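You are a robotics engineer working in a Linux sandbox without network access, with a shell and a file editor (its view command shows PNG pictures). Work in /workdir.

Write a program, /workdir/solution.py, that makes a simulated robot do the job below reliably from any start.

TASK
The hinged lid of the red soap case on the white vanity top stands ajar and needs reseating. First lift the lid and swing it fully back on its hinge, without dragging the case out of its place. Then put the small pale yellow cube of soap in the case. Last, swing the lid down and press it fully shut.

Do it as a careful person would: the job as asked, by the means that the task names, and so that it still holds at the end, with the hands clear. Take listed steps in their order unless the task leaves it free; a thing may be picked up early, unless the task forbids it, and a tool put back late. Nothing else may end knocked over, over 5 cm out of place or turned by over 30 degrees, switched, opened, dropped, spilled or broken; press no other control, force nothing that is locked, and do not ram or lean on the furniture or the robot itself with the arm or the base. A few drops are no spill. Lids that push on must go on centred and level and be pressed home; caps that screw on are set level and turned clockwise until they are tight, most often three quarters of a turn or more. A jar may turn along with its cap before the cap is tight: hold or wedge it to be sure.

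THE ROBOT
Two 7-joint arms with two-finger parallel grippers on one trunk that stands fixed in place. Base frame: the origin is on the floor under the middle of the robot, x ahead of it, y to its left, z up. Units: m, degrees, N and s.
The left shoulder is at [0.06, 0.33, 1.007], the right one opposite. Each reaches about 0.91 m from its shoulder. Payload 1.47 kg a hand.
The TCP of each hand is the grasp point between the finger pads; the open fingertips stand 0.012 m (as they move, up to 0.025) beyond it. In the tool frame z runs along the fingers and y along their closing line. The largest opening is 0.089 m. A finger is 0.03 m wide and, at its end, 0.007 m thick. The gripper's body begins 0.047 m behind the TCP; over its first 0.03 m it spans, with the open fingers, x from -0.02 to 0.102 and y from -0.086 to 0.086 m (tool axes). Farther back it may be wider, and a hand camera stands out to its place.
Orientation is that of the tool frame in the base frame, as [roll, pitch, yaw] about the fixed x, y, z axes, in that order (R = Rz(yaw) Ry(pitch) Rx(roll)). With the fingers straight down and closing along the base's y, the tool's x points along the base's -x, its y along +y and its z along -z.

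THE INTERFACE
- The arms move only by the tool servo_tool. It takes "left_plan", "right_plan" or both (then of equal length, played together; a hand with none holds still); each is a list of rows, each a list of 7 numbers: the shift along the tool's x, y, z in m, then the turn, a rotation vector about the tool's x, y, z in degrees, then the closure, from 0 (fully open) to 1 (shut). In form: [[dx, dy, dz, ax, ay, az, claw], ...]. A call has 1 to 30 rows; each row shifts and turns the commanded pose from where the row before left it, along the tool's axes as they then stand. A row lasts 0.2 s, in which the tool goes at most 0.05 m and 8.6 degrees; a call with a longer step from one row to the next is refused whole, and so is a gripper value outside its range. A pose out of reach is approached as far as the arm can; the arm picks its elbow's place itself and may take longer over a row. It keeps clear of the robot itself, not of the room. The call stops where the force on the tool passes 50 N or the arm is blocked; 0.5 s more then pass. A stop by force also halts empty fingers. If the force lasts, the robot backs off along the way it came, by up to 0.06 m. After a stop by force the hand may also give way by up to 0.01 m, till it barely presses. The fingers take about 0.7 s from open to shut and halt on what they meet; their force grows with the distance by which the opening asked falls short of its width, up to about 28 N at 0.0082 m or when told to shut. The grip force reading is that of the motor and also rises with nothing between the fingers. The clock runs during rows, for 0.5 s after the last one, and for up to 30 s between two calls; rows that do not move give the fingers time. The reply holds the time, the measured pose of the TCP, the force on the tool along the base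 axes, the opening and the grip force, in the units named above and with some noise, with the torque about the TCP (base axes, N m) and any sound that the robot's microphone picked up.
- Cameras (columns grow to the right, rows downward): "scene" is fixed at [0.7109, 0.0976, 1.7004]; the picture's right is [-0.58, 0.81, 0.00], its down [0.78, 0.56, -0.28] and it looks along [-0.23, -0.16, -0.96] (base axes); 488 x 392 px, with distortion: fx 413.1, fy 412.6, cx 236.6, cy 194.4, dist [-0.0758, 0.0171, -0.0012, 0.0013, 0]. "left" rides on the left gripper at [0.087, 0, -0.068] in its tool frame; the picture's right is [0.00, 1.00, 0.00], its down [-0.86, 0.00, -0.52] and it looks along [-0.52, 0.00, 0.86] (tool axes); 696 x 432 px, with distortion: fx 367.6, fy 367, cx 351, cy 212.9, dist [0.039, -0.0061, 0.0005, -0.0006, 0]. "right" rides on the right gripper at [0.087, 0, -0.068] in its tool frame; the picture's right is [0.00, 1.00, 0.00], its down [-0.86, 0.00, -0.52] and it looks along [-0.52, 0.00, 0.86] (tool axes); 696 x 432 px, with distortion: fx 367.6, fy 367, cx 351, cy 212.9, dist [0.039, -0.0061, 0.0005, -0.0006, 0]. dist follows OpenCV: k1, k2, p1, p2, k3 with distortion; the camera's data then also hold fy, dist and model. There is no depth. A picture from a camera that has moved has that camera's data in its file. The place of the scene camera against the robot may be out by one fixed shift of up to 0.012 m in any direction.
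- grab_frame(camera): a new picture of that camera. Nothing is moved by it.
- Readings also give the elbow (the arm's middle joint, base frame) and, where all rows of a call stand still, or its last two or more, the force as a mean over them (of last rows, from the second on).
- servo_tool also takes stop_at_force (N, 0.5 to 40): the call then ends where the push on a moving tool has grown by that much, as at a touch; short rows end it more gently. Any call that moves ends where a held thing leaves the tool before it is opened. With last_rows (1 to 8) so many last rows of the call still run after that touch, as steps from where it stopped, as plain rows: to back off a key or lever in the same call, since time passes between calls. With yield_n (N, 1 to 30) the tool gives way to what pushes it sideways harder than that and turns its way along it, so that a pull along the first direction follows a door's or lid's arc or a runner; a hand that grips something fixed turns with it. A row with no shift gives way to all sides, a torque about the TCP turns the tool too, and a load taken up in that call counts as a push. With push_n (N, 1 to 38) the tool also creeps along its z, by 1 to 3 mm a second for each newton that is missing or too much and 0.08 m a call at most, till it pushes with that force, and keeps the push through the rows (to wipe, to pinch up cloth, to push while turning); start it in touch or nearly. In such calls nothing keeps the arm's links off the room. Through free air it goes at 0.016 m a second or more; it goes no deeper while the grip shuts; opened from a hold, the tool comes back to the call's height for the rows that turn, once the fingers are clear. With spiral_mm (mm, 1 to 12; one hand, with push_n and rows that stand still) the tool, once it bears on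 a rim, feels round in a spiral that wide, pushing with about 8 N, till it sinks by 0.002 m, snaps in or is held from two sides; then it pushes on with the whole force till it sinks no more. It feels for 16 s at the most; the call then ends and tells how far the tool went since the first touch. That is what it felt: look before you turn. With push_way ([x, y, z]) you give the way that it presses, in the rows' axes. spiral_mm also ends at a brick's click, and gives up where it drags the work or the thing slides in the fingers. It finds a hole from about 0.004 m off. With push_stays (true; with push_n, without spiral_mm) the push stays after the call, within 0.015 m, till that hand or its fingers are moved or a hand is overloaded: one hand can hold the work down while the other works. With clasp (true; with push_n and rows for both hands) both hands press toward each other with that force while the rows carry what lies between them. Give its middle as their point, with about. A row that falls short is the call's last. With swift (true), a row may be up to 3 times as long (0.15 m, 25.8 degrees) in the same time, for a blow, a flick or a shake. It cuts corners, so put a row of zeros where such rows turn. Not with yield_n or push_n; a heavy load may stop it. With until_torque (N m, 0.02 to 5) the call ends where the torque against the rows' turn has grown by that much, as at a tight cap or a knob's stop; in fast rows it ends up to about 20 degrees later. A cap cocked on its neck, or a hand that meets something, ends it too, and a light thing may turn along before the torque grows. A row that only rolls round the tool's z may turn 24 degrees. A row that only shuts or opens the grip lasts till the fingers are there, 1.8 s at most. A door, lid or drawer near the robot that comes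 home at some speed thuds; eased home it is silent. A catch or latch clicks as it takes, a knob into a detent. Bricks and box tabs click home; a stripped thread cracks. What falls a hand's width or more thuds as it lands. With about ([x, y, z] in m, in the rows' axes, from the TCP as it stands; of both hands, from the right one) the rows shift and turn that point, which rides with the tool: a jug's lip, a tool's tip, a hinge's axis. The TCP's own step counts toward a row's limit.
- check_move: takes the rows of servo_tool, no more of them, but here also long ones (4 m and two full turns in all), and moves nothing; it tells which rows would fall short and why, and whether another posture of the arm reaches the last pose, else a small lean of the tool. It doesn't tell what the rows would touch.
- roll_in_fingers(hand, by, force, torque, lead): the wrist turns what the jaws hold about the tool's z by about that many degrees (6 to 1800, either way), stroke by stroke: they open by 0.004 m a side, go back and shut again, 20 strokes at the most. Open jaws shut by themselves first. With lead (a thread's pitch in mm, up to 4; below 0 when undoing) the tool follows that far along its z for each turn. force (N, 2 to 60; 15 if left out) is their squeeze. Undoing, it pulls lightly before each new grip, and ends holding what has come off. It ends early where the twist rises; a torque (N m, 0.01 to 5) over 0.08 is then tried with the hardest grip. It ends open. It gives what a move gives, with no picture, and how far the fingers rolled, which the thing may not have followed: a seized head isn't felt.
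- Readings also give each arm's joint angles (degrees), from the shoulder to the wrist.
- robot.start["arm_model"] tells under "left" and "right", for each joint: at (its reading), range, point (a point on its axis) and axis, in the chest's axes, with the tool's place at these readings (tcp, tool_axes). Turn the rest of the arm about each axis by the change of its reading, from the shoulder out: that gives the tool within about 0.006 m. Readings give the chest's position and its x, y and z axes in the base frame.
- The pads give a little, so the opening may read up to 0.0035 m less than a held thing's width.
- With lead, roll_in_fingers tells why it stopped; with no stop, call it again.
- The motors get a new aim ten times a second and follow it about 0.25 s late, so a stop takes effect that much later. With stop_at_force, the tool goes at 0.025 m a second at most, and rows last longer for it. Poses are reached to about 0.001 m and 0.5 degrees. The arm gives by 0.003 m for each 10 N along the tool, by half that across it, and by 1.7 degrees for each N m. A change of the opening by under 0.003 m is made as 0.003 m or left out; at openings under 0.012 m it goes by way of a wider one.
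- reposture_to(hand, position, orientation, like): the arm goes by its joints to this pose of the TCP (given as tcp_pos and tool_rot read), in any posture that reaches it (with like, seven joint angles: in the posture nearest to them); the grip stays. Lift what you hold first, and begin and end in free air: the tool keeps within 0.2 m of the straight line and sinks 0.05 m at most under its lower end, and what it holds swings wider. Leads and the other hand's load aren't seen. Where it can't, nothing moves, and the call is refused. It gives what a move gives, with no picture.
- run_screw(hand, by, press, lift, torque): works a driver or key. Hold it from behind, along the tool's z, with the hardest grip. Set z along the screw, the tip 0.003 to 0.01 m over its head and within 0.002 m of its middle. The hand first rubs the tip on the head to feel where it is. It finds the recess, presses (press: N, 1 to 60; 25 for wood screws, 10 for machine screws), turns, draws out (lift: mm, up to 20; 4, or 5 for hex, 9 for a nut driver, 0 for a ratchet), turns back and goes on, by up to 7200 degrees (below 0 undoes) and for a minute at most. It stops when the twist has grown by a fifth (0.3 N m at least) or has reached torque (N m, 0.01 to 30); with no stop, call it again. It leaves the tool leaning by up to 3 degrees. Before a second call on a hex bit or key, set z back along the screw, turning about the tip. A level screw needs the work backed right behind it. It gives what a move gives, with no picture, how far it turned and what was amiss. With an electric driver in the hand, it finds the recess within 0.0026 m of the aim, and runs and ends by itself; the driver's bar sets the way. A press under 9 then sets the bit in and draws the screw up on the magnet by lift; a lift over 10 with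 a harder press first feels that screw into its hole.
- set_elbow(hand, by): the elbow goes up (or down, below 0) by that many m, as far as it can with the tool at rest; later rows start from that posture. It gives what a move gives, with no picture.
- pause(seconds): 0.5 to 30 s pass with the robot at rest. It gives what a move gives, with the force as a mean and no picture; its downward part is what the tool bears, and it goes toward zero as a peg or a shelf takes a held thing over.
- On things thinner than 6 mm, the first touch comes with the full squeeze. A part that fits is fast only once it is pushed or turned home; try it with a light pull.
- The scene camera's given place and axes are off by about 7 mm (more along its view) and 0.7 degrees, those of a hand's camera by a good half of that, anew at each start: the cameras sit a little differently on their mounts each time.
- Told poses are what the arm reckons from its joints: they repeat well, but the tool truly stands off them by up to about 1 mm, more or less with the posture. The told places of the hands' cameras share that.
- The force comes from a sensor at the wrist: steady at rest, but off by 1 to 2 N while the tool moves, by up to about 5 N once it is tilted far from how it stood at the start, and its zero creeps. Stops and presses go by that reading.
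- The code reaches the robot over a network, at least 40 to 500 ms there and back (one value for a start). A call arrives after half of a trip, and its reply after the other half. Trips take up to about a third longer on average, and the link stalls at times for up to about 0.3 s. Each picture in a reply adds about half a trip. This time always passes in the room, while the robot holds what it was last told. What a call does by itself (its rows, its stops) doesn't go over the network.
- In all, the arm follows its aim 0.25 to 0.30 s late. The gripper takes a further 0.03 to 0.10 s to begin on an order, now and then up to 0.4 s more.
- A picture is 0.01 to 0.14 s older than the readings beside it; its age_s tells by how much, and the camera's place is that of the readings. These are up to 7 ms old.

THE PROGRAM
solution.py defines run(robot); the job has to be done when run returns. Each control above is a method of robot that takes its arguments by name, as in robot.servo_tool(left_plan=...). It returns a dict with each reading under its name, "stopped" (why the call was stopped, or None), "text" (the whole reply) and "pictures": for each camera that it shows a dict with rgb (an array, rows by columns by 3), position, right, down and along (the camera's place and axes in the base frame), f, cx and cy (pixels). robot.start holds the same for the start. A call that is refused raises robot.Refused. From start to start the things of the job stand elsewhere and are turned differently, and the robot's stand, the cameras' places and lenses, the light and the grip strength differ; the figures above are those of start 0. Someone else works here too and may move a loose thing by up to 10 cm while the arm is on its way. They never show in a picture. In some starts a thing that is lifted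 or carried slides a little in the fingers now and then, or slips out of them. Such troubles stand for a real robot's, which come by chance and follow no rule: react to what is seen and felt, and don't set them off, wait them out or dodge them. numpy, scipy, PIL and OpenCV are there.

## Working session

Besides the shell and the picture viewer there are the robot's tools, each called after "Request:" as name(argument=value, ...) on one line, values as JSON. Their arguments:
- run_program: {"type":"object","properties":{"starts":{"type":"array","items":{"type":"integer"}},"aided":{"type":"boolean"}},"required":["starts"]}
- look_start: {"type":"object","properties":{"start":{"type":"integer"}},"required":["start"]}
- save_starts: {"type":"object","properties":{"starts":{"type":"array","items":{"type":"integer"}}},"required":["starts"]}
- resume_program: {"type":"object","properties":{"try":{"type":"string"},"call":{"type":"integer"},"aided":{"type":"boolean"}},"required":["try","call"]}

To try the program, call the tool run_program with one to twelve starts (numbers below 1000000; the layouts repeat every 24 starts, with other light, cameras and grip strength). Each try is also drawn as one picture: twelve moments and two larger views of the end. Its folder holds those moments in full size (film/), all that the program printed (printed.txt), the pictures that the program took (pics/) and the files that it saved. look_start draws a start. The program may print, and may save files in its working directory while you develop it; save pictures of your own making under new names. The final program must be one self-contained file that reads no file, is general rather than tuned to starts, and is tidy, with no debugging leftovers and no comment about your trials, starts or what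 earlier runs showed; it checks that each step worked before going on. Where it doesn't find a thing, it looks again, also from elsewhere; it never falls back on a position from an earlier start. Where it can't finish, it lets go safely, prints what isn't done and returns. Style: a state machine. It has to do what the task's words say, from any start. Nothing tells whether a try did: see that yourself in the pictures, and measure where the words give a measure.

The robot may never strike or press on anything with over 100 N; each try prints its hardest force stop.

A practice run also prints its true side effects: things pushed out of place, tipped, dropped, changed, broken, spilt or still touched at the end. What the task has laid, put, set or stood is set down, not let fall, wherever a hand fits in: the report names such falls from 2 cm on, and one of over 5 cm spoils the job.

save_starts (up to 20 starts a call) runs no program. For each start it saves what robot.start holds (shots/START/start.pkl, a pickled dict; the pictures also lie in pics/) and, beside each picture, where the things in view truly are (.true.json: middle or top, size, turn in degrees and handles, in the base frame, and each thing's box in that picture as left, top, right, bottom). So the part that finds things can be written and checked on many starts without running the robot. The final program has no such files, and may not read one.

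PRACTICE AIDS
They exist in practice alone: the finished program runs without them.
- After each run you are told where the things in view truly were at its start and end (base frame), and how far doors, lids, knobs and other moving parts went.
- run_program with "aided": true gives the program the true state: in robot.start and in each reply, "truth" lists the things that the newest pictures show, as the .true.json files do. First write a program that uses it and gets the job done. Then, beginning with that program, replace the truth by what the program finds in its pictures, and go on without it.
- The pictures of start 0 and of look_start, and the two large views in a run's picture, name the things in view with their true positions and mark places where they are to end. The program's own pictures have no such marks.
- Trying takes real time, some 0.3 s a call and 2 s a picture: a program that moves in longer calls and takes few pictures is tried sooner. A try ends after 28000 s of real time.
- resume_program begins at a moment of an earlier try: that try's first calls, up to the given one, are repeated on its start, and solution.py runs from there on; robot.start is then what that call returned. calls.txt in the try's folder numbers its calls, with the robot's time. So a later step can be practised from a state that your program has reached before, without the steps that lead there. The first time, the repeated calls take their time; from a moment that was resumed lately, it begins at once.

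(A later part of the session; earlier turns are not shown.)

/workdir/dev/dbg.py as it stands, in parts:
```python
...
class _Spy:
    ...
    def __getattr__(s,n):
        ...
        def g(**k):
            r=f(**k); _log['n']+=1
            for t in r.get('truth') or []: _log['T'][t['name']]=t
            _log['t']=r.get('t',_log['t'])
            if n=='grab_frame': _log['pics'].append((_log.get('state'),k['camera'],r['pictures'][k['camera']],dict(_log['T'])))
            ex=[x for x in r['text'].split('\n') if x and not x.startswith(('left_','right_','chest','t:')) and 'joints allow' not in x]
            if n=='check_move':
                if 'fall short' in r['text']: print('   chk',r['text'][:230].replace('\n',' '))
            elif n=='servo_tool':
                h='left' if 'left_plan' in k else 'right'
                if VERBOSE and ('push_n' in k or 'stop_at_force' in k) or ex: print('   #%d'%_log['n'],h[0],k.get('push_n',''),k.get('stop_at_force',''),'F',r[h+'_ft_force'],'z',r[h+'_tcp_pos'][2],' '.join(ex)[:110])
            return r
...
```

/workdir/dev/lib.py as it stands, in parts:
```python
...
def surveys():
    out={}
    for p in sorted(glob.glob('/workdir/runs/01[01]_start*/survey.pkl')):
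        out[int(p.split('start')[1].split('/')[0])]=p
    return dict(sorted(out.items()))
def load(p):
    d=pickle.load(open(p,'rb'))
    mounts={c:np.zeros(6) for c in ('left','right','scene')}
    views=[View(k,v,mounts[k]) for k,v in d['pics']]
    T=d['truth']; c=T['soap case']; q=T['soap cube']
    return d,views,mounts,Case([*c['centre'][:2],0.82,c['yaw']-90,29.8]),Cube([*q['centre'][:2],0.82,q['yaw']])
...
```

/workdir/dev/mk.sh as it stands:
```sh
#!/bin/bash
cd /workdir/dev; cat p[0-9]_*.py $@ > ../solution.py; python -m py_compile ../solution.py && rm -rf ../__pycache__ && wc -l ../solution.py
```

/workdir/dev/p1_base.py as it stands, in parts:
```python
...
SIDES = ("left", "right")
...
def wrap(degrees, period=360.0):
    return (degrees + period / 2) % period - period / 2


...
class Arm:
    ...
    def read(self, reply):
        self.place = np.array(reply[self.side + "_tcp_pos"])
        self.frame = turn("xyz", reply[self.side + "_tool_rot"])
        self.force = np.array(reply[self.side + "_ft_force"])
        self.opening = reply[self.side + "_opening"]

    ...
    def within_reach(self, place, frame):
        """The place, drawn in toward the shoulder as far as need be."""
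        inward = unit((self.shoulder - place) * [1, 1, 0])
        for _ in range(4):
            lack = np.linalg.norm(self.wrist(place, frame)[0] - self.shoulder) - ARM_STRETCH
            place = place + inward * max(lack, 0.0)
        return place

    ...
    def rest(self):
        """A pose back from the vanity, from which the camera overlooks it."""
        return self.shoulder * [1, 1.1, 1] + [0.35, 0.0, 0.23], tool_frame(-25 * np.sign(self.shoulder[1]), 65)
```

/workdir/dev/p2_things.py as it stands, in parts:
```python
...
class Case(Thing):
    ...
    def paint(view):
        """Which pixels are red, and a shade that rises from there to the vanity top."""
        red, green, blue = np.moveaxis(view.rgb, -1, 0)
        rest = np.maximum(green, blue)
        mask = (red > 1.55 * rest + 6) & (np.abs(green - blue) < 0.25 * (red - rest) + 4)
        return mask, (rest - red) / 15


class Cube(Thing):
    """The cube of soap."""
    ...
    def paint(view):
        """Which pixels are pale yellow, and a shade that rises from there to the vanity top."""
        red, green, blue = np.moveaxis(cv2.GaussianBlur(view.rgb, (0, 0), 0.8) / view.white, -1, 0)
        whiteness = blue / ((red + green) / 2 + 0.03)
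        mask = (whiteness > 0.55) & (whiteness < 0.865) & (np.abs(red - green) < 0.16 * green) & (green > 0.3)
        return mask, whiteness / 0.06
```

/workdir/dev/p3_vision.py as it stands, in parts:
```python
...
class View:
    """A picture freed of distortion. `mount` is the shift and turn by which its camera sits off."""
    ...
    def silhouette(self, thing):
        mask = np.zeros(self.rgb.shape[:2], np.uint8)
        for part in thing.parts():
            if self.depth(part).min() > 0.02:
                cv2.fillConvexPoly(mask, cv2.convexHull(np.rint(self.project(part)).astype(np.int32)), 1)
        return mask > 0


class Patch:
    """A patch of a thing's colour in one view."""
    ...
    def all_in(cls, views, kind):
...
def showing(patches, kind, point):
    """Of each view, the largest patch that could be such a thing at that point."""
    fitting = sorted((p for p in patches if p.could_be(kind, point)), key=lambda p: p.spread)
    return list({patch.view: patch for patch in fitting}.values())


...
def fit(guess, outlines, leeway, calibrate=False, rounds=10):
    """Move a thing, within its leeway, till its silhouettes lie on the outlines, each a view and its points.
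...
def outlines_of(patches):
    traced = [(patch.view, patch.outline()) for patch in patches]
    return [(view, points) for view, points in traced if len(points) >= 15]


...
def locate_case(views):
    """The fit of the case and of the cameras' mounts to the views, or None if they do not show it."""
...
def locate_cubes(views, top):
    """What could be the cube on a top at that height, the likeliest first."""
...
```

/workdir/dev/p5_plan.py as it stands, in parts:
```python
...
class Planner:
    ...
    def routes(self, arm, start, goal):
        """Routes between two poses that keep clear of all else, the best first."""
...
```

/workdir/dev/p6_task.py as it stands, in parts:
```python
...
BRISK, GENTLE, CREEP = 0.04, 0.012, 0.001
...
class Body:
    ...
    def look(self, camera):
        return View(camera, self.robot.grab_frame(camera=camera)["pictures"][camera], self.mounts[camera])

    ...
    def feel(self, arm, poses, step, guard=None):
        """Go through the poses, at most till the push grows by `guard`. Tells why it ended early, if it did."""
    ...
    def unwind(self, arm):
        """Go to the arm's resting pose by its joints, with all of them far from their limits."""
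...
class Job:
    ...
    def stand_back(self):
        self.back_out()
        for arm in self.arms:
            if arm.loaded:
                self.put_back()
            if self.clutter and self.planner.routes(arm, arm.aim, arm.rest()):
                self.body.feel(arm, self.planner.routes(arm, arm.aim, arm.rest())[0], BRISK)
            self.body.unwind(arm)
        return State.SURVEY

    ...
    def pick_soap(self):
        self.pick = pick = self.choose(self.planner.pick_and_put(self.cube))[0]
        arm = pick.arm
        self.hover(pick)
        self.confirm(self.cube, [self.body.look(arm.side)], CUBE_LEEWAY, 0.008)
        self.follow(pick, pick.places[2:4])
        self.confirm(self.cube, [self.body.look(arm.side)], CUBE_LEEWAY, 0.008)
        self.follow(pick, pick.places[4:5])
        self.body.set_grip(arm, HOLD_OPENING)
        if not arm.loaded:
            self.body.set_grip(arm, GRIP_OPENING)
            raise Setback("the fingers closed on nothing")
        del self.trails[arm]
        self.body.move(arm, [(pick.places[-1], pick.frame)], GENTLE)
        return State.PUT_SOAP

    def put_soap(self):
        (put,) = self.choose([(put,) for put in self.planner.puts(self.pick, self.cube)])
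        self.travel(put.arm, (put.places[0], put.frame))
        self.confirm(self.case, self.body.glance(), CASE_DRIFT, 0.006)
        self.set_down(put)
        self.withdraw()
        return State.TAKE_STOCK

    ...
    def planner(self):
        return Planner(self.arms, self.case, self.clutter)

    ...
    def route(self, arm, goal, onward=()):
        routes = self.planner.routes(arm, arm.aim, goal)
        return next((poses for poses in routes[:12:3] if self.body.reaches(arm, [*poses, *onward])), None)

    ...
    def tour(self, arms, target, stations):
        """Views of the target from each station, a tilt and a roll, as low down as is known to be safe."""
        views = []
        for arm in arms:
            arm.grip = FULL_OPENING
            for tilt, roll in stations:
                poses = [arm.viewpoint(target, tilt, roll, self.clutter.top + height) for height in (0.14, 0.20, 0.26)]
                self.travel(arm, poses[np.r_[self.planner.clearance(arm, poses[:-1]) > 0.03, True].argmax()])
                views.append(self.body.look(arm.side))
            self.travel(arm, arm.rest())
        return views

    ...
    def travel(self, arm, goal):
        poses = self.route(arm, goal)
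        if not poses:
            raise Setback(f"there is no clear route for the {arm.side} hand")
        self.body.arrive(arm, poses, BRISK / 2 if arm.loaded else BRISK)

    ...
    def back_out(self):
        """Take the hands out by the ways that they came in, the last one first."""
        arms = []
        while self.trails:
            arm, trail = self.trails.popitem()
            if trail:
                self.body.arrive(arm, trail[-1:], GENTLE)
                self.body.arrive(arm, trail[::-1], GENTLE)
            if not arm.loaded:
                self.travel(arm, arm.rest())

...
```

Request:
run_program(starts=[1], aided=true)

```text
start 1: the program ran to its end; ended at 620 s after 317 calls; force stops 0; side effects: none; picture: runs/012_start1/film.png
truly, at the start (base frame, m): soap case lid middle [0.562, 0.035, 0.875], turned to 29.8 degrees (shut 0.0, open 130.0); soap cube middle [0.615, 0.15, 0.832], turned 30.0 degrees; soap case middle [0.561, 0.028, 0.836], turned -11.0 degrees; drinking glass middle [0.569, 0.29, 0.868], turned -90.0 degrees
truly, at the end (base frame, m): soap case lid middle [0.573, 0.088, 0.876], turned to 130.0 degrees (shut 0.0, open 130.0); soap cube middle [0.615, 0.15, 0.832], turned 30.0 degrees; soap case middle [0.562, 0.029, 0.836], turned -11.0 degrees; drinking glass middle [0.569, 0.29, 0.868], turned -90.0 degrees; toothbrush button middle [0.674, 0.47, 0.91], slid to -0.0 (shut 0.0, open 0.003)
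truly, parts that move: soap case lid turns from 0 (shut) to 130 (open) degrees: 29.8 at the start, 29.7 to 130 on the way, 130 at the end; brush head turns from 0 (shut) to 360 (open) degrees: -0 at the start, -0 to -0 on the way, -0 at the end; toothbrush button slides from 0 (shut) to 3 (open) mm: -0 at the start, -0 to -0 on the way, -0 at the end; roller heater switch turns from -9 (shut) to 9 (open) degrees: -9 at the start, -9 to -9 on the way, -9 at the end; vaporiser switch turns from -9 (shut) to 9 (open) degrees: -9 at the start, -9 to -9 on the way, -9 at the end; charger contact lid turns from 0 (shut) to 100 (open) degrees: 100 at the start, 100 to 100 on the way, 100 at the end; hair dryer switch turns from -9 (shut) to 9 (open) degrees: -9 at the start, -9 to -9 on the way, -9 at the end; vanity top right drawer slides from 0 (shut) to 362 (open) mm: 0 at the start, 0 to 0 on the way, 0 at the end
m would meet the robot's body; short by 0.042 m and 2.0 degrees; no clear posture reaches the last pose from here; it does with the tool turned by [8.0, 20.0, -21.0] degrees
   chk left hand would fall short: row 6, 7, 8, 9, 10 (row 6: the arm would meet the robot's body; short by 0.014 m and 1.0 degrees; no clear posture reaches the last pose from here; it does with the tool turned by [8.0, 20.0, -21.0] deg
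   chk left hand would fall short: row 9, 10, 11, 12, 13, 14, 15 (row 9: joint 2, 3 at its end (1 is at the shoulder); short by 0.028 m and 0.0 degrees; no clear posture reaches the last pose from here; it does with the tool turned by [8
   chk left hand would fall short: row 7, 8, 9, 10, 11, 12, 13 (row 7: joint 2, 3 at its end (1 is at the shoulder); short by 0.028 m and 0.0 degrees; no clear posture reaches the last pose from here; it does with the tool turned by [8.0
Setback in checking the case: there is no clear route for the left hand
#87 t168 ([-0.6, 0.3, 1.4, 0.4, 0.2], np.float64(130.0)) FIND_SOAP
  plan ['l 0.32 t15 h-148 c-148', 'l 0.01 t15 h77 c77']
   track Cube ('0.80', '0.6', '1.85')
   #103 l  5.0 F [0.4, -0.1, -0.2] z 0.8849 
   track Cube None
Setback in taking the soap: the cube is no longer where it was
#138 t267 ([-0.5, 0.1, 1.2, 0.4, 0.3], np.float64(130.0)) FIND_SOAP
  plan ['l 0.40 t15 h-148 c-148', 'l 0.01 t15 h77 c77']
   track Cube ('0.78', '1.2', '1.87')
   #154 l  5.0 F [0.3, -0.4, 0.4] z 0.8842 
   track Cube None
Setback in taking the soap: the cube is no longer where it was
#189 t366 ([-0.5, 0.2, 1.5, 0.5, 0.2], np.float64(130.0)) FIND_SOAP
  plan ['l 0.31 t15 h-148 c-148', 'l 0.01 t15 h77 c77']
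   track Cube ('0.80', '1.1', '1.89')
   #205 l  5.0 F [0.4, -0.5, -0.1] z 0.8847 
   track Cube None
Setback in taking the soap: the cube is no longer where it was
#240 t466 ([-0.5, 0.2, 1.3, 0.5, 0.3], np.float64(130.0)) FIND_SOAP
  plan ['l 0.40 t15 h-148 c-148', 'l 0.01 t15 h77 c77']
   track Cube ('0.80', '0.8', '1.86')
   #256 l  5.0 F [0.9, -0.5, -0.4] z 0.8851 
   track Cube None
Setback in taking the soap: the cube is no longer where it was
#291 t565 ([-0.6, 0.2, 1.6, 0.5, 0.2], np.float64(130.0)) FIND_SOAP
  plan ['l 0.49 t15 h-148 c-148', 'l 0.01 t15 h77 c77']
   track Cube ('0.81', '0.8', '1.83')
   #307 l  5.0 F [0.9, -0.4, -0.1] z 0.8853 
   track Cube None
Setback in taking the soap: the cube is no longer where it was
Not done: putting the soap in the case, pressing the lid shut.
end t620 calls 317 pics 85 cpu 69
```

```bash
cd /workdir; head -40 runs/012_start1/printed.txt | cut -c1-330; ls runs/012_start1 runs/012_start1/pics | head -120 | tr '\n' ' '
```

```text
#27 t49 ([-0.2, 0.6, 1.0, 0.5, 0.2], np.float64(29.8)) OPEN_LID
  plan ['r 0.27 t65 h30 c-60', 'l* 0.00 t10 h79 c-11']
   track Case ('0.87', '2.2', '0.38')
   #36 r  5.0 F [0.5, 0.7, -0.1] z 0.8753 
   #37 r 7.0  F [-2.0, 0.9, 6.9] z 0.8658 
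   track Case ('0.75', '1.6', '0.29')
   #44 l  5.0 F [-0.2, 0.2, 0.2] z 0.8878 
   #45 l  10.0 F [-0.2, 0.0, -0.1] z 0.9222 
   #46 l  3.5 F [-0.3, -0.1, 0.7] z 0.9153 stopped in row 15 (left hand): the force on the tool changed by as much as was asked; the commanded pose now l
   chk left hand would fall short: row 4, 5, 6, 7 (row 4: the arm would meet the robot's body; short by 0.042 m and 2.0 degrees; no clear posture reaches the last pose from here; it does with the tool turned by [8.0, 20.0, -21.0] degrees
   chk left hand would fall short: row 6, 7, 8, 9, 10 (row 6: the arm would meet the robot's body; short by 0.014 m and 1.0 degrees; no clear posture reaches the last pose from here; it does with the tool turned by [8.0, 20.0, -21.0] deg
   chk left hand would fall short: row 9, 10, 11, 12, 13, 14, 15 (row 9: joint 2, 3 at its end (1 is at the shoulder); short by 0.028 m and 0.0 degrees; no clear posture reaches the last pose from here; it does with the tool turned by [8
   chk left hand would fall short: row 7, 8, 9, 10, 11, 12, 13 (row 7: joint 2, 3 at its end (1 is at the shoulder); short by 0.028 m and 0.0 degrees; no clear posture reaches the last pose from here; it does with the tool turned by [8.0
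Setback in checking the case: there is no clear route for the left hand
#87 t168 ([-0.6, 0.3, 1.4, 0.4, 0.2], np.float64(130.0)) FIND_SOAP
  plan ['l 0.32 t15 h-148 c-148', 'l 0.01 t15 h77 c77']
   track Cube ('0.80', '0.6', '1.85')
   #103 l  5.0 F [0.4, -0.1, -0.2] z 0.8849 
   track Cube None
Setback in taking the soap: the cube is no longer where it was
#138 t267 ([-0.5, 0.1, 1.2, 0.4, 0.3], np.float64(130.0)) FIND_SOAP
  plan ['l 0.40 t15 h-148 c-148', 'l 0.01 t15 h77 c77']
   track Cube ('0.78', '1.2', '1.87')
   #154 l  5.0 F [0.3, -0.4, 0.4] z 0.8842 
   track Cube None
Setback in taking the soap: the cube is no longer where it was
#189 t366 ([-0.5, 0.2, 1.5, 0.5, 0.2], np.float64(130.0)) FIND_SOAP
  plan ['l 0.31 t15 h-148 c-148', 'l 0.01 t15 h77 c77']
   track Cube ('0.80', '1.1', '1.89')
   #205 l  5.0 F [0.4, -0.5, -0.1] z 0.8847 
   track Cube None
Setback in taking the soap: the cube is no longer where it was
#240 t466 ([-0.5, 0.2, 1.3, 0.5, 0.3], np.float64(130.0)) FIND_SOAP
  plan ['l 0.40 t15 h-148 c-148', 'l 0.01 t15 h77 c77']
   track Cube ('0.80', '0.8', '1.86')
   #256 l  5.0 F [0.9, -0.5, -0.4] z 0.8851 
   track Cube None
Setback in taking the soap: the cube is no longer where it was
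#291 t565 ([-0.6, 0.2, 1.6, 0.5, 0.2], np.float64(130.0)) FIND_SOAP
  plan ['l 0.49 t15 h-148 c-148', 'l 0.01 t15 h77 c77']
runs/012_start1: calls.txt film film.png log.pkl pics printed.txt solution.py  runs/012_start1/pics: 000_left.json 000_left.png 000_right.json 000_right.png 000_scene.json 000_scene.png 004_left.json 004_left.png 005_right.json 005_right.png 006_scene.json 006_scene.png 010_left.json 010_left.png 014_left.json 014_left.png 018_left.json 018_left.png 025_right.json 025_right.png 029_right.json 029_right.png 033_right.json 033_right.png 044_left.json 044_left.png 045_right.json 045_right.png 046_scene.json 046_scene.png 054_left.json 054_left.png 055_right.json 055_right.png 056_scene.json 056_scene.png 081_left.json 081_left.png 082_right.json 082_right.png 083_scene.json 083_scene.png 086_left.json 086_left.png 090_left.json 090_left.png 093_left.json 093_left.png 099_right.json 099_right.png 103_right.json 103_right.png 106_right.json 106_right.png 112_left.json 112_left.png 116_left.json 116_left.png 119_scene.json 119_scene.png 126_left.json 126_left.png 128_left.json 128_left.png 140_left.json 140_left.png 141_right.json 141_right.png 142_scene.json 142_scene.png 145_left.json 145_left.png 148_left.json 148_left.png 152_left.json 152_left.png 158_right.json 158_right.png 161_right.json 161_right.png 164_right.json 164_right.png 170_left.json 170_left.png 173_left.json 173_left.png 177_scene.json 177_scene.png 183_left.json 183_left.png 186_left.json 186_left.png 197_left.json 197_left.png 198_right.json 198_right.png 199_scene.json 199_scene.png 202_left.json 202_left.png 205_left.json 205_left.png 208_left.json 208_left.png 214_right.json 214_right.png 217_right.json 217_right.png 220_right.json 220_right.png 
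```

View /workdir/runs/012_start1/film.png

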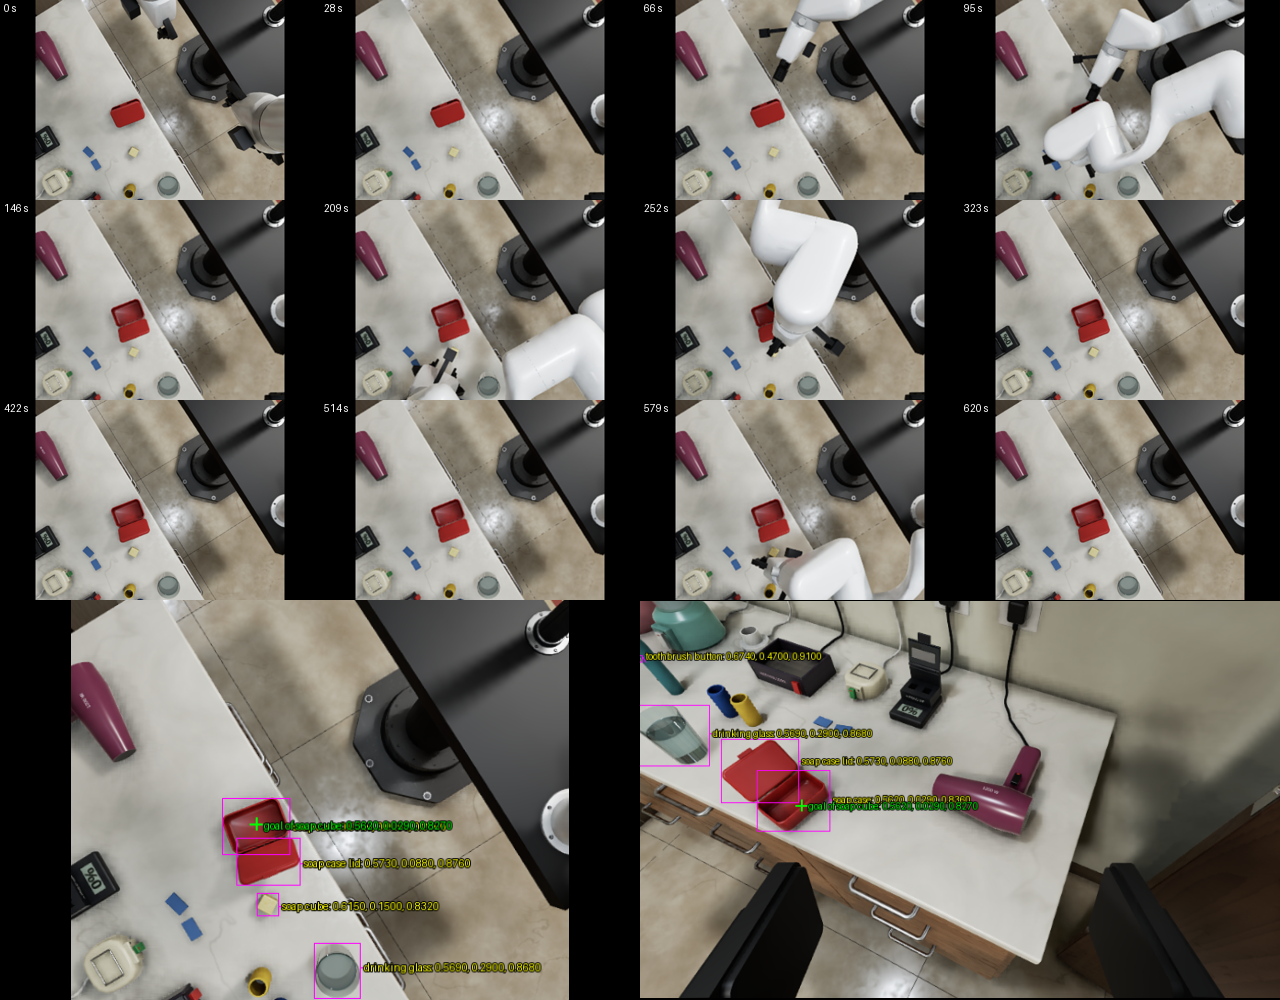

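```bash
cd /workdir && python - <<'EOF'
import cv2,numpy as np
a=[cv2.imread('runs/012_start1/pics/%s.png'%n) for n in ('126_left','128_left','044_left','045_right','054_left','055_right')]
cv2.imwrite('view/a.png',np.vstack([np.hstack(a[i:i+2]) for i in (0,2,4)]))
EOF
sed -n 44,60p runs/012_start1/calls.txt
```

```text
44 84.8 s servo_tool
45 90.0 s servo_tool
46 93.7 s servo_tool
47 95.1 s servo_tool
48 98.4 s servo_tool
49 98.8 s check_move
50 102.6 s servo_tool
51 103.9 s servo_tool
52 107.1 s servo_tool
53 107.5 s check_move
54 111.6 s servo_tool
55 112.0 s check_move
56 112.1 s check_move
57 112.2 s check_move
58 112.3 s check_move
59 113.8 s servo_tool
60 119.6 s reposture_to
```

View /workdir/view/a.png

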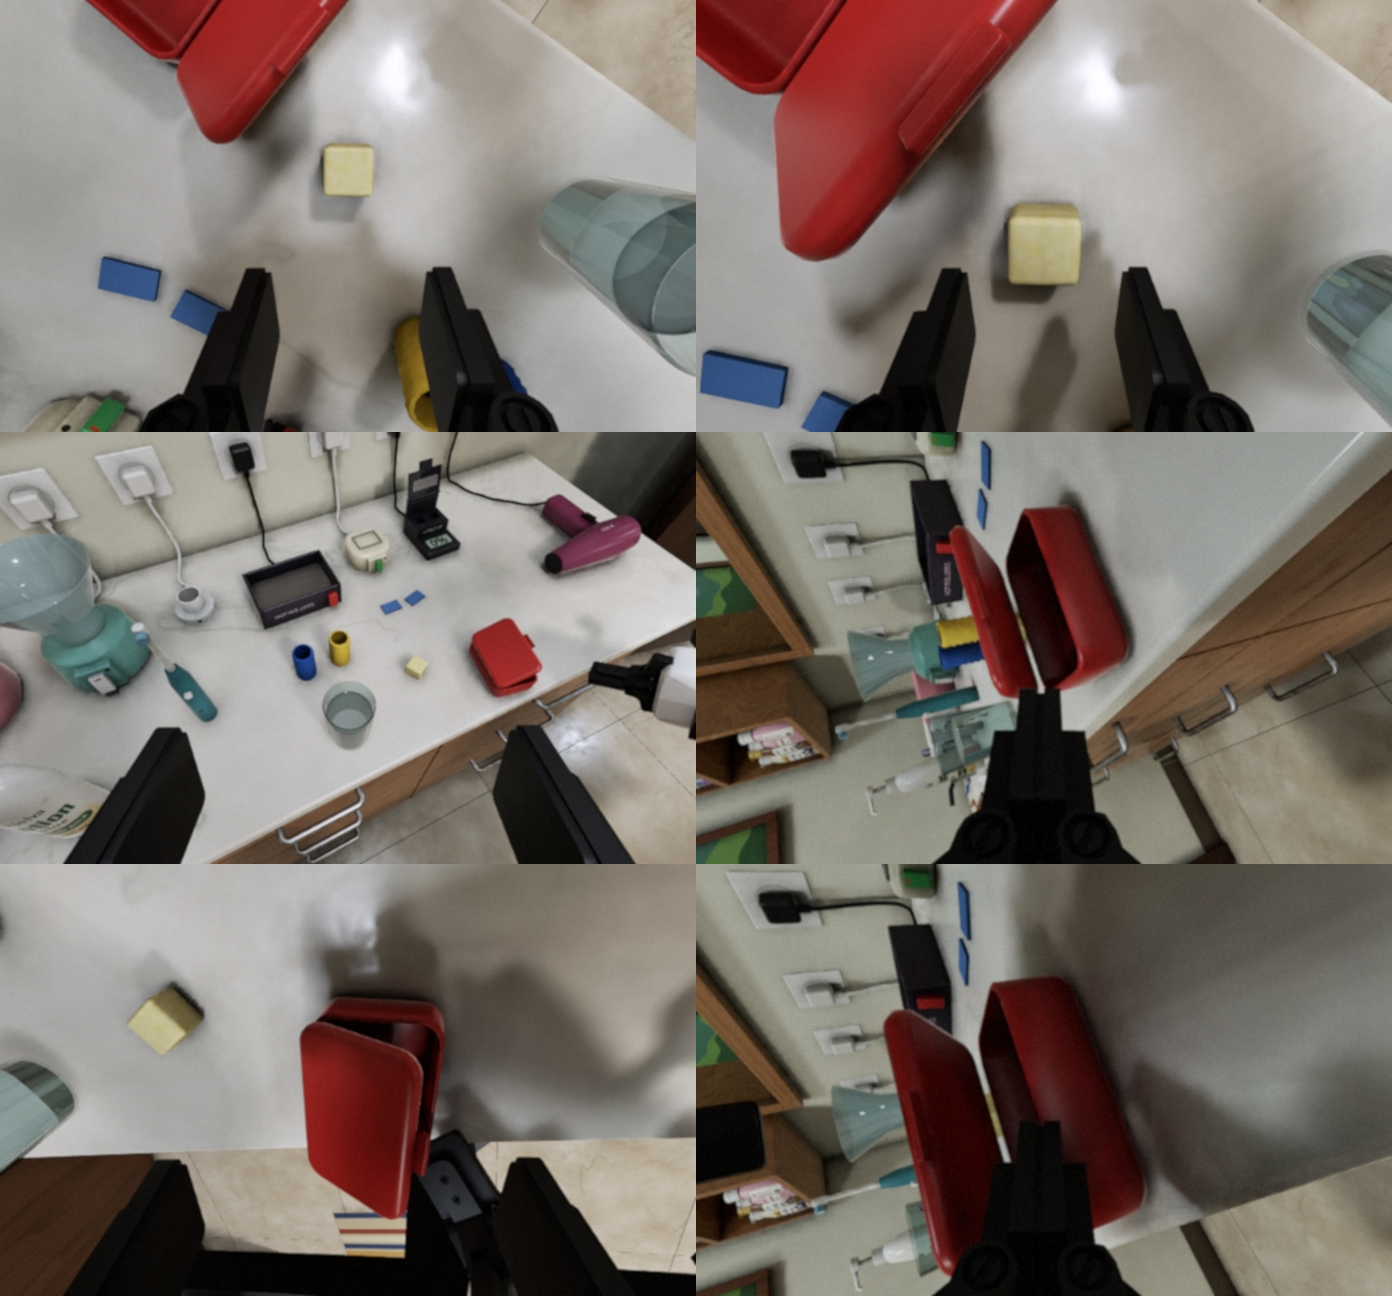

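```bash
cd /workdir/dev && cat > t_col.py <<'EOF'
from lib import *
import sys
def idx(v):
    r,g,b=np.moveaxis(cv2.GaussianBlur(v.rgb,(0,0),0.8)/v.white,-1,0)
    return b/((r+g)/2+0.03),(2*g-r-b)/(g+0.03),(r-g)/(g+0.03),g
d=pickle.load(open('/workdir/runs/012_start1/log.pkl','rb'))
ims=[]
for st,cam,p,T in d['pics']:
    if st=='FIND_SOAP' and cam=='left':
        v=View(cam,p,np.zeros(6))
        if v.position[2]<0.99 and len(ims)<2:
            w,e,rg,g=idx(v)
            ims.append(np.hstack([Cube.paint(v)[0]*255,np.clip(e*600+60,0,255)]))
cv2.imwrite('/workdir/view/a.png',np.vstack(ims).astype(np.uint8))
rows=[]
for s,p in surveys().items():
    d,views,mounts,tc,tq=load(p)
    O=outlines_of(showing(Patch.all_in(views[3:],Case),Case,tc.middle))
    r=fit(tc,O,[.05,.05,.05,60,40],True,12)
    for c,ch in r.mount_changes.items(): mounts[c]+=ch
    for v in views[3:]:
        sil=v.silhouette(tq); core=ndimage.binary_erosion(sil,iterations=3)
        if core.sum()<15: continue
        ring=ndimage.binary_dilation(sil,iterations=12)&~ndimage.binary_dilation(sil,iterations=5)
        w,e,rg,g=idx(v)
        if np.median(g[core])<0.3 or np.median(w[core])>0.9: continue
        rows.append([s,*np.percentile(w[core],[10,90]),*np.percentile(e[core],[10,50,90]),*np.percentile(rg[core],[10,90]),np.percentile(w[ring],10),np.percentile(e[ring],90),np.median(e[ring])])
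rows=np.array(rows); print(len(rows)); np.set_printoptions(suppress=True,linewidth=200)
print('w10 w90 e10 e50 e90 rg10 rg90 ringw10 ringe90 ringe50'); print(np.round(np.percentile(rows[:,1:],[0,2,10,50,90,98,100],axis=0),3))
EOF
python t_col.py
```

```text
190
w10 w90 e10 e50 e90 rg10 rg90 ringw10 ringe90 ringe50
[[ 0.299  0.59  -2.072 -0.25   0.133  0.009  0.02   0.082 -0.001 -0.011]
 [ 0.425  0.611 -0.124  0.125  0.149  0.012  0.024  0.366  0.001 -0.006]
 [ 0.524  0.691  0.113  0.137  0.178  0.015  0.036  0.704  0.005 -0.003]
 [ 0.602  0.777  0.156  0.185  0.225  0.022  0.098  0.924  0.012  0.004]
 [ 0.73   0.829  0.19   0.219  0.243  0.049  0.143  0.964  0.042  0.021]
 [ 0.785  0.841  0.214  0.233  0.264  0.093  0.427  0.969  0.077  0.032]
 [ 0.812  0.852  0.225  0.249  0.288  0.105  2.089  0.975  0.109  0.051]]
```

View /workdir/view/a.png

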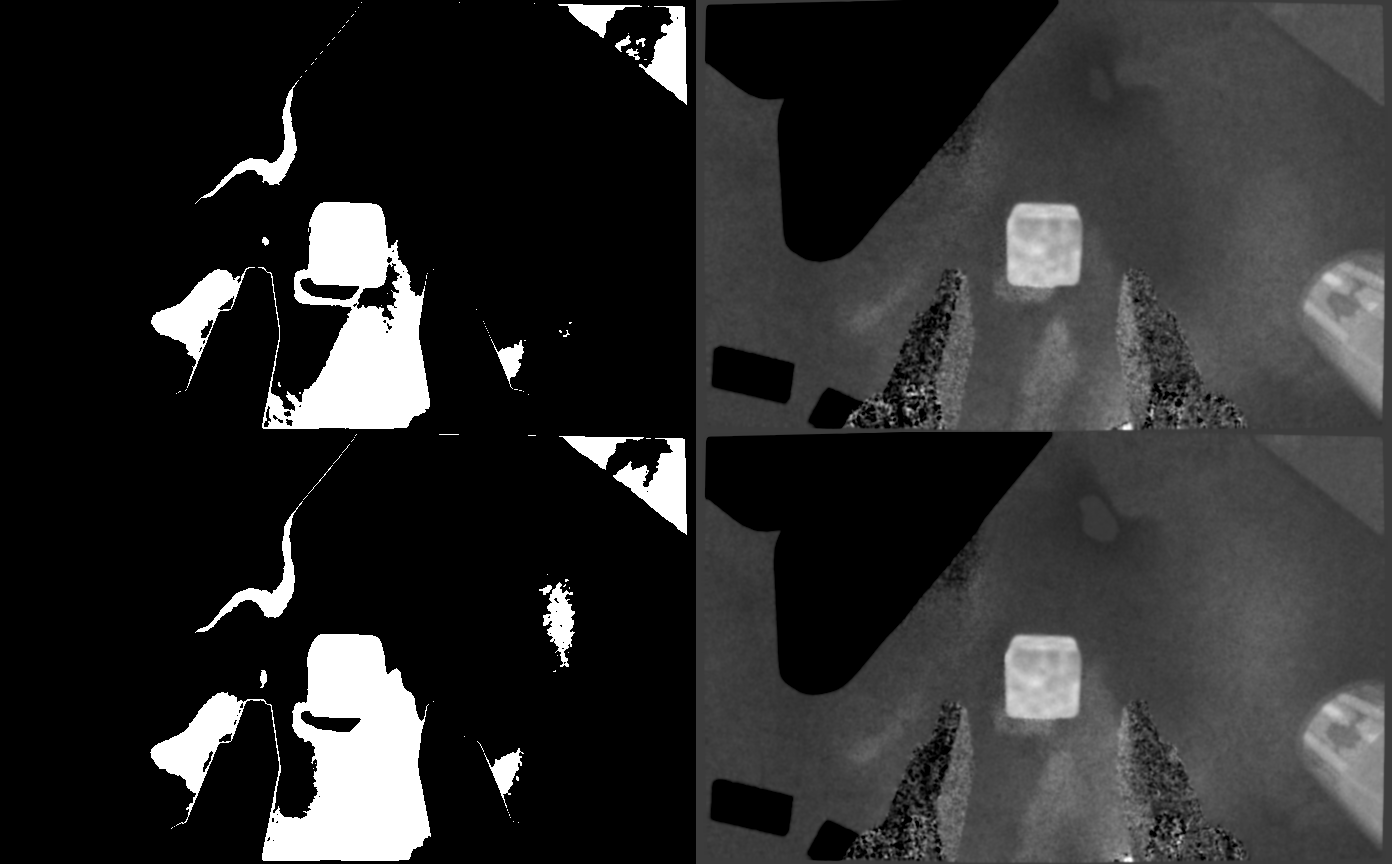

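```bash
cd /workdir/dev && python - <<'EOF'
s=open('p2_things.py').read()
a=s.index("        whiteness = blue")
s=s[:a]+'''        yellowness = (2 * green - red - blue) / (green + 0.03)
        mask = (yellowness > 0.09) & (yellowness < 0.36) & (red > 0.97 * green) & (blue > 0.4 * green) & (green > 0.2)
        return mask, -np.clip(yellowness, 0, 0.25) / 0.05
'''
open('p2_things.py','w').write(s)
s=open('p6_task.py').read()
s=s.replace('''            if self.clutter and self.planner.routes(arm, arm.aim, arm.rest()):
                self.body.feel(arm, self.planner.routes(arm, arm.aim, arm.rest())[0], BRISK)
            self.body.unwind(arm)
''','''            self.retire(arm)
''')
s=s.replace('''                views.append(self.body.look(arm.side))
            self.travel(arm, arm.rest())''','''                views.append(self.body.look(arm.side))
            self.retire(arm)''')
s=s.replace('''        arms = []
        while self.trails:''','''        while self.trails:''')
s=s.replace('''            if not arm.loaded:
                self.travel(arm, arm.rest())

    def withdraw(self):
        self.back_out()
''','''            if not arm.loaded:
                self.retire(arm)

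    def retire(self, arm):
        """Bring an arm to rest: by a clear route or else upward, and the last of the way by its joints."""
        if self.clutter:
            place, frame = arm.aim
            upward = [(arm.within_reach(np.r_[place[:2], arm.rest()[0][2]], frame), frame)]
            self.body.feel(arm, self.route(arm, arm.rest()) or upward, BRISK)
        self.body.unwind(arm)
''').replace('self.withdraw()','self.back_out()')
open('p6_task.py','w').write(s)
s=open('dbg.py').read()
s=s.replace("            if n=='check_move':","""            for h in SIDES:
                e=r.get(h+'_elbow')
                if e and e[2]<1.08 and e[0]>0.33: print('   elbow',h,e)
            if n=='check_move':""").replace("' '.join(ex)[:110]","' '.join(ex).replace('the force on the tool changed by as much as was asked','FORCE')[:130]")
open('dbg.py','w').write(s)
EOF
cat > t_case.py <<'EOF'
from lib import *
for s,p in surveys().items():
    d,views,mounts,tc,tq=load(p); t=time.time()
    f=locate_case(views[3:]); e=f.thing.pose-tc.pose; e[3]=wrap(e[3])
    for c,ch in f.mount_changes.items(): mounts[c]+=ch
    print(s,[('%.2f'%c.explained,round(1e3*np.linalg.norm(c.thing.foot-tq.foot)),round(wrap(c.thing.heading-tq.heading,90))) for c in locate_cubes(views[3:],f.thing.foot[2])[:4]],
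      [('%.2f'%c.explained,round(1e3*np.linalg.norm(c.thing.foot-tq.foot))) for c in locate_cubes(views[3:6],f.thing.foot[2])[:3]])
EOF
python t_case.py; ./mk.sh dbg.py
```

```text
0 [('0.84', 1, 0)] [('0.91', 1)]
1 [('0.83', 1, 1), ('0.57', 253, 20), ('0.37', 265, -37)] [('0.86', 1)]
2 [('0.74', 2, -1), ('0.28', 253, -37)] [('0.86', 3)]
3 [('0.85', 2, 1)] [('0.94', 1)]
4 [('0.83', 3, 0)] [('0.91', 4)]
5 [('0.72', 3, 2)] [('0.75', 3)]
6 [('0.83', 2, 1), ('0.40', 522, 24)] [('0.81', 2)]
7 [('0.88', 1, 0), ('0.40', 278, -24)] [('0.89', 2)]
8 [('0.85', 1, -1)] [('0.88', 0)]
9 [('0.66', 1, -2)] [('0.79', 2)]
10 [('0.82', 2, 1), ('0.51', 509, -24), ('0.32', 469, 2)] [('0.78', 2)]
11 [('0.82', 2, -1)] [('0.92', 2)]
12 [('0.78', 1, -1), ('0.43', 117, -21)] [('0.81', 1)]
13 [('0.68', 2, -1), ('0.31', 105, -41)] [('0.90', 2)]
14 [('0.89', 2, 0), ('0.28', 111, 10)] [('0.90', 3)]
19 [('0.73', 1, 0), ('0.28', 437, -14)] [('0.70', 0)]
20 [('0.85', 4, 0), ('0.40', 336, 27)] [('0.93', 3)]
21 [('0.81', 1, 0)] [('0.92', 1)]
22 [('0.81', 1, 1), ('0.30', 235, 43)] [('0.94', 2)]
23 [('0.83', 2, 0)] [('0.89', 2)]
1311 ../solution.py
```

Request:
run_program(starts=[1,19], aided=true)

```text
start 1: the program ran to its end; ended at 503 s after 285 calls; force stops 0; side effects: none; picture: runs/013_start1/film.png
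truly, at the start (base frame, m): soap case lid middle [0.562, 0.035, 0.875], turned to 29.8 degrees (shut 0.0, open 130.0); soap cube middle [0.615, 0.15, 0.832], turned 30.0 degrees; soap case middle [0.561, 0.028, 0.836], turned -11.0 degrees; drinking glass middle [0.569, 0.29, 0.868], turned -90.0 degrees
truly, at the end (base frame, m): soap case lid middle [0.565, 0.029, 0.858], turned to -0.0 degrees (shut 0.0, open 130.0); soap case middle [0.565, 0.03, 0.836], turned -10.0 degrees; drinking glass middle [0.569, 0.29, 0.868], turned -90.0 degrees; toothbrush button middle [0.674, 0.47, 0.91], slid to -0.0 (shut 0.0, open 0.003)
truly, parts that move: soap case lid turns from 0 (shut) to 130 (open) degrees: 29.8 at the start, -0 to 130 on the way, -0 at the end; brush head turns from 0 (shut) to 360 (open) degrees: -0 at the start, -0 to -0 on the way, -0 at the end; toothbrush button slides from 0 (shut) to 3 (open) mm: -0 at the start, -0 to -0 on the way, -0 at the end; roller heater switch turns from -9 (shut) to 9 (open) degrees: -9 at the start, -9 to -9 on the way, -9 at the end; vaporiser switch turns from -9 (shut) to 9 (open) degrees: -9 at the start, -9 to -9 on the way, -9 at the end; charger contact lid turns from 0 (shut) to 100 (open) degrees: 100 at the start, 100 to 100 on the way, 100 at the end; hair dryer switch turns from -9 (shut) to 9 (open) degrees: -9 at the start, -9 to -9 on the way, -9 at the end; vanity top right drawer slides from 0 (shut) to 362 (open) mm: 0 at the start, 0 to 0 on the way, 0 at the end
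87 l  3.5 F [0.6, -0.6, 0.0] z 0.9123 
   chk left hand would fall short: row 5, 6, 7 (row 5: joint 4 at its end (1 is at the shoulder); short by 0.046 m and 3.0 degrees; no clear posture reaches the last pose from here; it does with the tool turned by [-2.0, 1.0, -30.0] degr
   chk left hand would fall short: row 7, 8, 9, 10 (row 7: joint 4 at its end (1 is at the shoulder); short by 0.031 m and 3.0 degrees; no clear posture reaches the last pose from here; it does with the tool turned by [-2.0, 1.0, -30.0] 
   chk left hand would fall short: row 9, 10, 11, 12, 13, 14 (row 9: the arm would meet the robot's body; short by 0.01 m and 0.0 degrees; no clear posture reaches the last pose from here; it does with the tool turned by [-2.0, 1.0, -30.
   chk left hand would fall short: row 14, 15, 16, 17, 18, 19 (row 14: the arm would meet the robot's body; short by 0.004 m and 0.0 degrees; no clear posture reaches the last pose from here; it does with the tool turned by [-2.0, 1.0, -
Setback in checking the case: there is no clear route for the left hand
#234 t424 ([0.1, 0.5, 1.1, -0.1, 0.4], np.float64(37.3)) PRESS_LID
  plan ['l 0.03 t0 h-105 c-15']
   track Case ('0.87', '0.3', '1.49')
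   #242 l  10.0 F [0.1, -0.1, 0.0] z 0.8957 
   #243 l 14.0  F [-3.5, 1.5, 13.9] z 0.8879 heard: click
   chk left hand would fall short: row 5, 6, 7 (row 5: joint 4 at its end (1 is at the shoulder); short by 0.06 m and 2.0 degrees; no clear posture reaches the last pose from here; it does with the tool turned by [9.0, 19.0, -21.0] degre
   chk left hand would fall short: row 7, 8, 9, 10 (row 7: joint 4 at its end (1 is at the shoulder); short by 0.031 m and 3.0 degrees; no clear posture reaches the last pose from here; it does with the tool turned by [9.0, 19.0, -21.0] 
   chk left hand would fall short: row 8, 9, 10, 11, 12, 13 (row 8: joint 1, 2 at its end (1 is at the shoulder); short by 0.007 m and 0.0 degrees; no clear posture reaches the last pose from here; it does with the tool turned by [9.0, 1
   chk left hand would fall short: row 11, 12, 13, 14, 15, 16 (row 11: joint 1, 2 at its end (1 is at the shoulder); short by 0.007 m and 0.0 degrees; no clear posture reaches the last pose from here; it does with the tool turned by [9.0
Setback in checking the case: there is no clear route for the left hand
#285 t503 ([-0.6, 0.2, 1.2, -0.4, -0.9], np.float64(-0.0)) DONE
Done: the lid was swung back, the soap is in the case and the lid is shut.
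end t503 calls 285 pics 68 cpu 56

start 19: the program ran to its end; ended at 451 s after 241 calls; force stops 0; side effects: none; picture: runs/013_start19/film.png
truly, at the start (base frame, m): soap case lid middle [0.672, 0.266, 0.875], turned to 29.8 degrees (shut 0.0, open 130.0); soap cube middle [0.526, -0.053, 0.832], turned 86.0 degrees; soap case middle [0.671, 0.273, 0.836], turned -175.0 degrees; drinking glass middle [0.569, 0.39, 0.868], turned -90.0 degrees; tissue wad middle [0.557, 0.623, 0.834], turned -89.0 degrees; hair roller middle [0.689, 0.41, 0.851], turned -90.0 degrees; hair roller middle [0.689, 0.35, 0.851], turned -90.0 degrees; electric toothbrush middle [0.689, 0.57, 0.93], turned -90.0 degrees; hair dryer middle [0.749, -0.17, 0.852], turned -90.0 degrees; hair dryer switch middle [0.744, -0.212, 0.872], turned to -9.0 degrees (shut -9.0, open 9.0)
truly, at the end (base frame, m): soap case lid middle [0.673, 0.274, 0.858], turned to -0.0 degrees (shut 0.0, open 130.0); soap case middle [0.673, 0.274, 0.836], turned -175.0 degrees; drinking glass middle [0.569, 0.39, 0.868], turned -90.0 degrees
truly, parts that move: soap case lid turns from 0 (shut) to 130 (open) degrees: 29.8 at the start, -0 to 130 on the way, -0 at the end; hair dryer switch turns from -9 (shut) to 9 (open) degrees: -9 at the start, -9 to -9 on the way, -9 at the end; brush head turns from 0 (shut) to 360 (open) degrees: -0 at the start, -0 to -0 on the way, -0 at the end; toothbrush button slides from 0 (shut) to 3 (open) mm: -0 at the start, -0 to -0 on the way, -0 at the end; roller heater switch turns from -9 (shut) to 9 (open) degrees: -9 at the start, -9 to -9 on the way, -9 at the end; vaporiser switch turns from -9 (shut) to 9 (open) degrees: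 -9 at the start, -9 to -9 on the way, -9 at the end; charger contact lid turns from 0 (shut) to 100 (open) degrees: 100 at the start, 100 to 100 on the way, 100 at the end; vanity top middle drawer slides from 0 (shut) to 362 (open) mm: 0 at the start, 0 to 0 on the way, 0 at the end
#143 l  3.5 F [0.1, 0.3, 0.0] z 0.9211 
   chk left hand would fall short: row 6, 7, 8, 9 (row 6: joint 2, 4 at its end (1 is at the shoulder); short by 0.008 m and 1.0 degrees; no clear posture reaches the last pose from here; it does with the tool turned by [0.0, 11.0, -11.0
   chk left hand would fall short: row 7, 8, 9 (row 7: joint 2, 4 at its end (1 is at the shoulder); short by 0.025 m and 2.0 degrees; no clear posture reaches the last pose from here; it does with the tool turned by [0.0, 11.0, -11.0] d
   chk left hand would fall short: row 13, 15 (row 13: the arm would meet the robot's body; short by 0.026 m and 0.0 degrees; no clear posture reaches the last pose from here; it does with the tool turned by [0.0, 11.0, -11.0] degrees ab
   chk left hand would fall short: row 13, 14, 15 (row 13: the arm would meet the robot's body; short by 0.026 m and 0.0 degrees; no clear posture reaches the last pose from here; it does with the tool turned by [0.0, 11.0, -11.0] degree
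Setback in checking the case: there is no clear route for the left hand
#190 t368 ([-0.4, -0.8, 0.4, -0.3, -0.1], np.float64(37.6)) PRESS_LID
  plan ['l 0.04 t10 h15 c15']
   track Case ('0.79', '0.7', '1.10')
   #198 l  10.0 F [0.0, -0.1, 0.0] z 0.897 
   #199 l 14.0  F [-3.6, 0.5, 12.2] z 0.89 heard: click
   chk left hand would fall short: row 6, 7, 8, 9 (row 6: the arm would meet the robot's body; short by 0.015 m and 2.0 degrees; no clear posture reaches the last pose from here; it does with the tool turned by [1.0, 15.0, 0.0] degrees a
   chk left hand would fall short: row 6, 7, 8, 9, 10 (row 6: joint 4 at its end (1 is at the shoulder); short by 0.009 m and 1.0 degrees; no clear posture reaches the last pose from here; it does with the tool turned by [1.0, 15.0, 0.0]
   chk left hand would fall short: row 14, 15 (row 14: the arm would meet the robot's body; short by 0.024 m and 0.0 degrees; no clear posture reaches the last pose from here; it does with the tool turned by [1.0, 15.0, 0.0] degrees abou
   chk left hand would fall short: row 11, 13 (row 11: the arm would meet the robot's body; short by 0.018 m and 2.0 degrees; no clear posture reaches the last pose from here; it does with the tool turned by [1.0, 15.0, 0.0] degrees abou
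Setback in checking the case: there is no clear route for the left hand
#241 t451 ([-0.9, -1.0, 0.1, -0.4, -0.2], np.float64(-0.0)) DONE
Done: the lid was swung back, the soap is in the case and the lid is shut.
end t451 calls 241 pics 60 cpu 36
```

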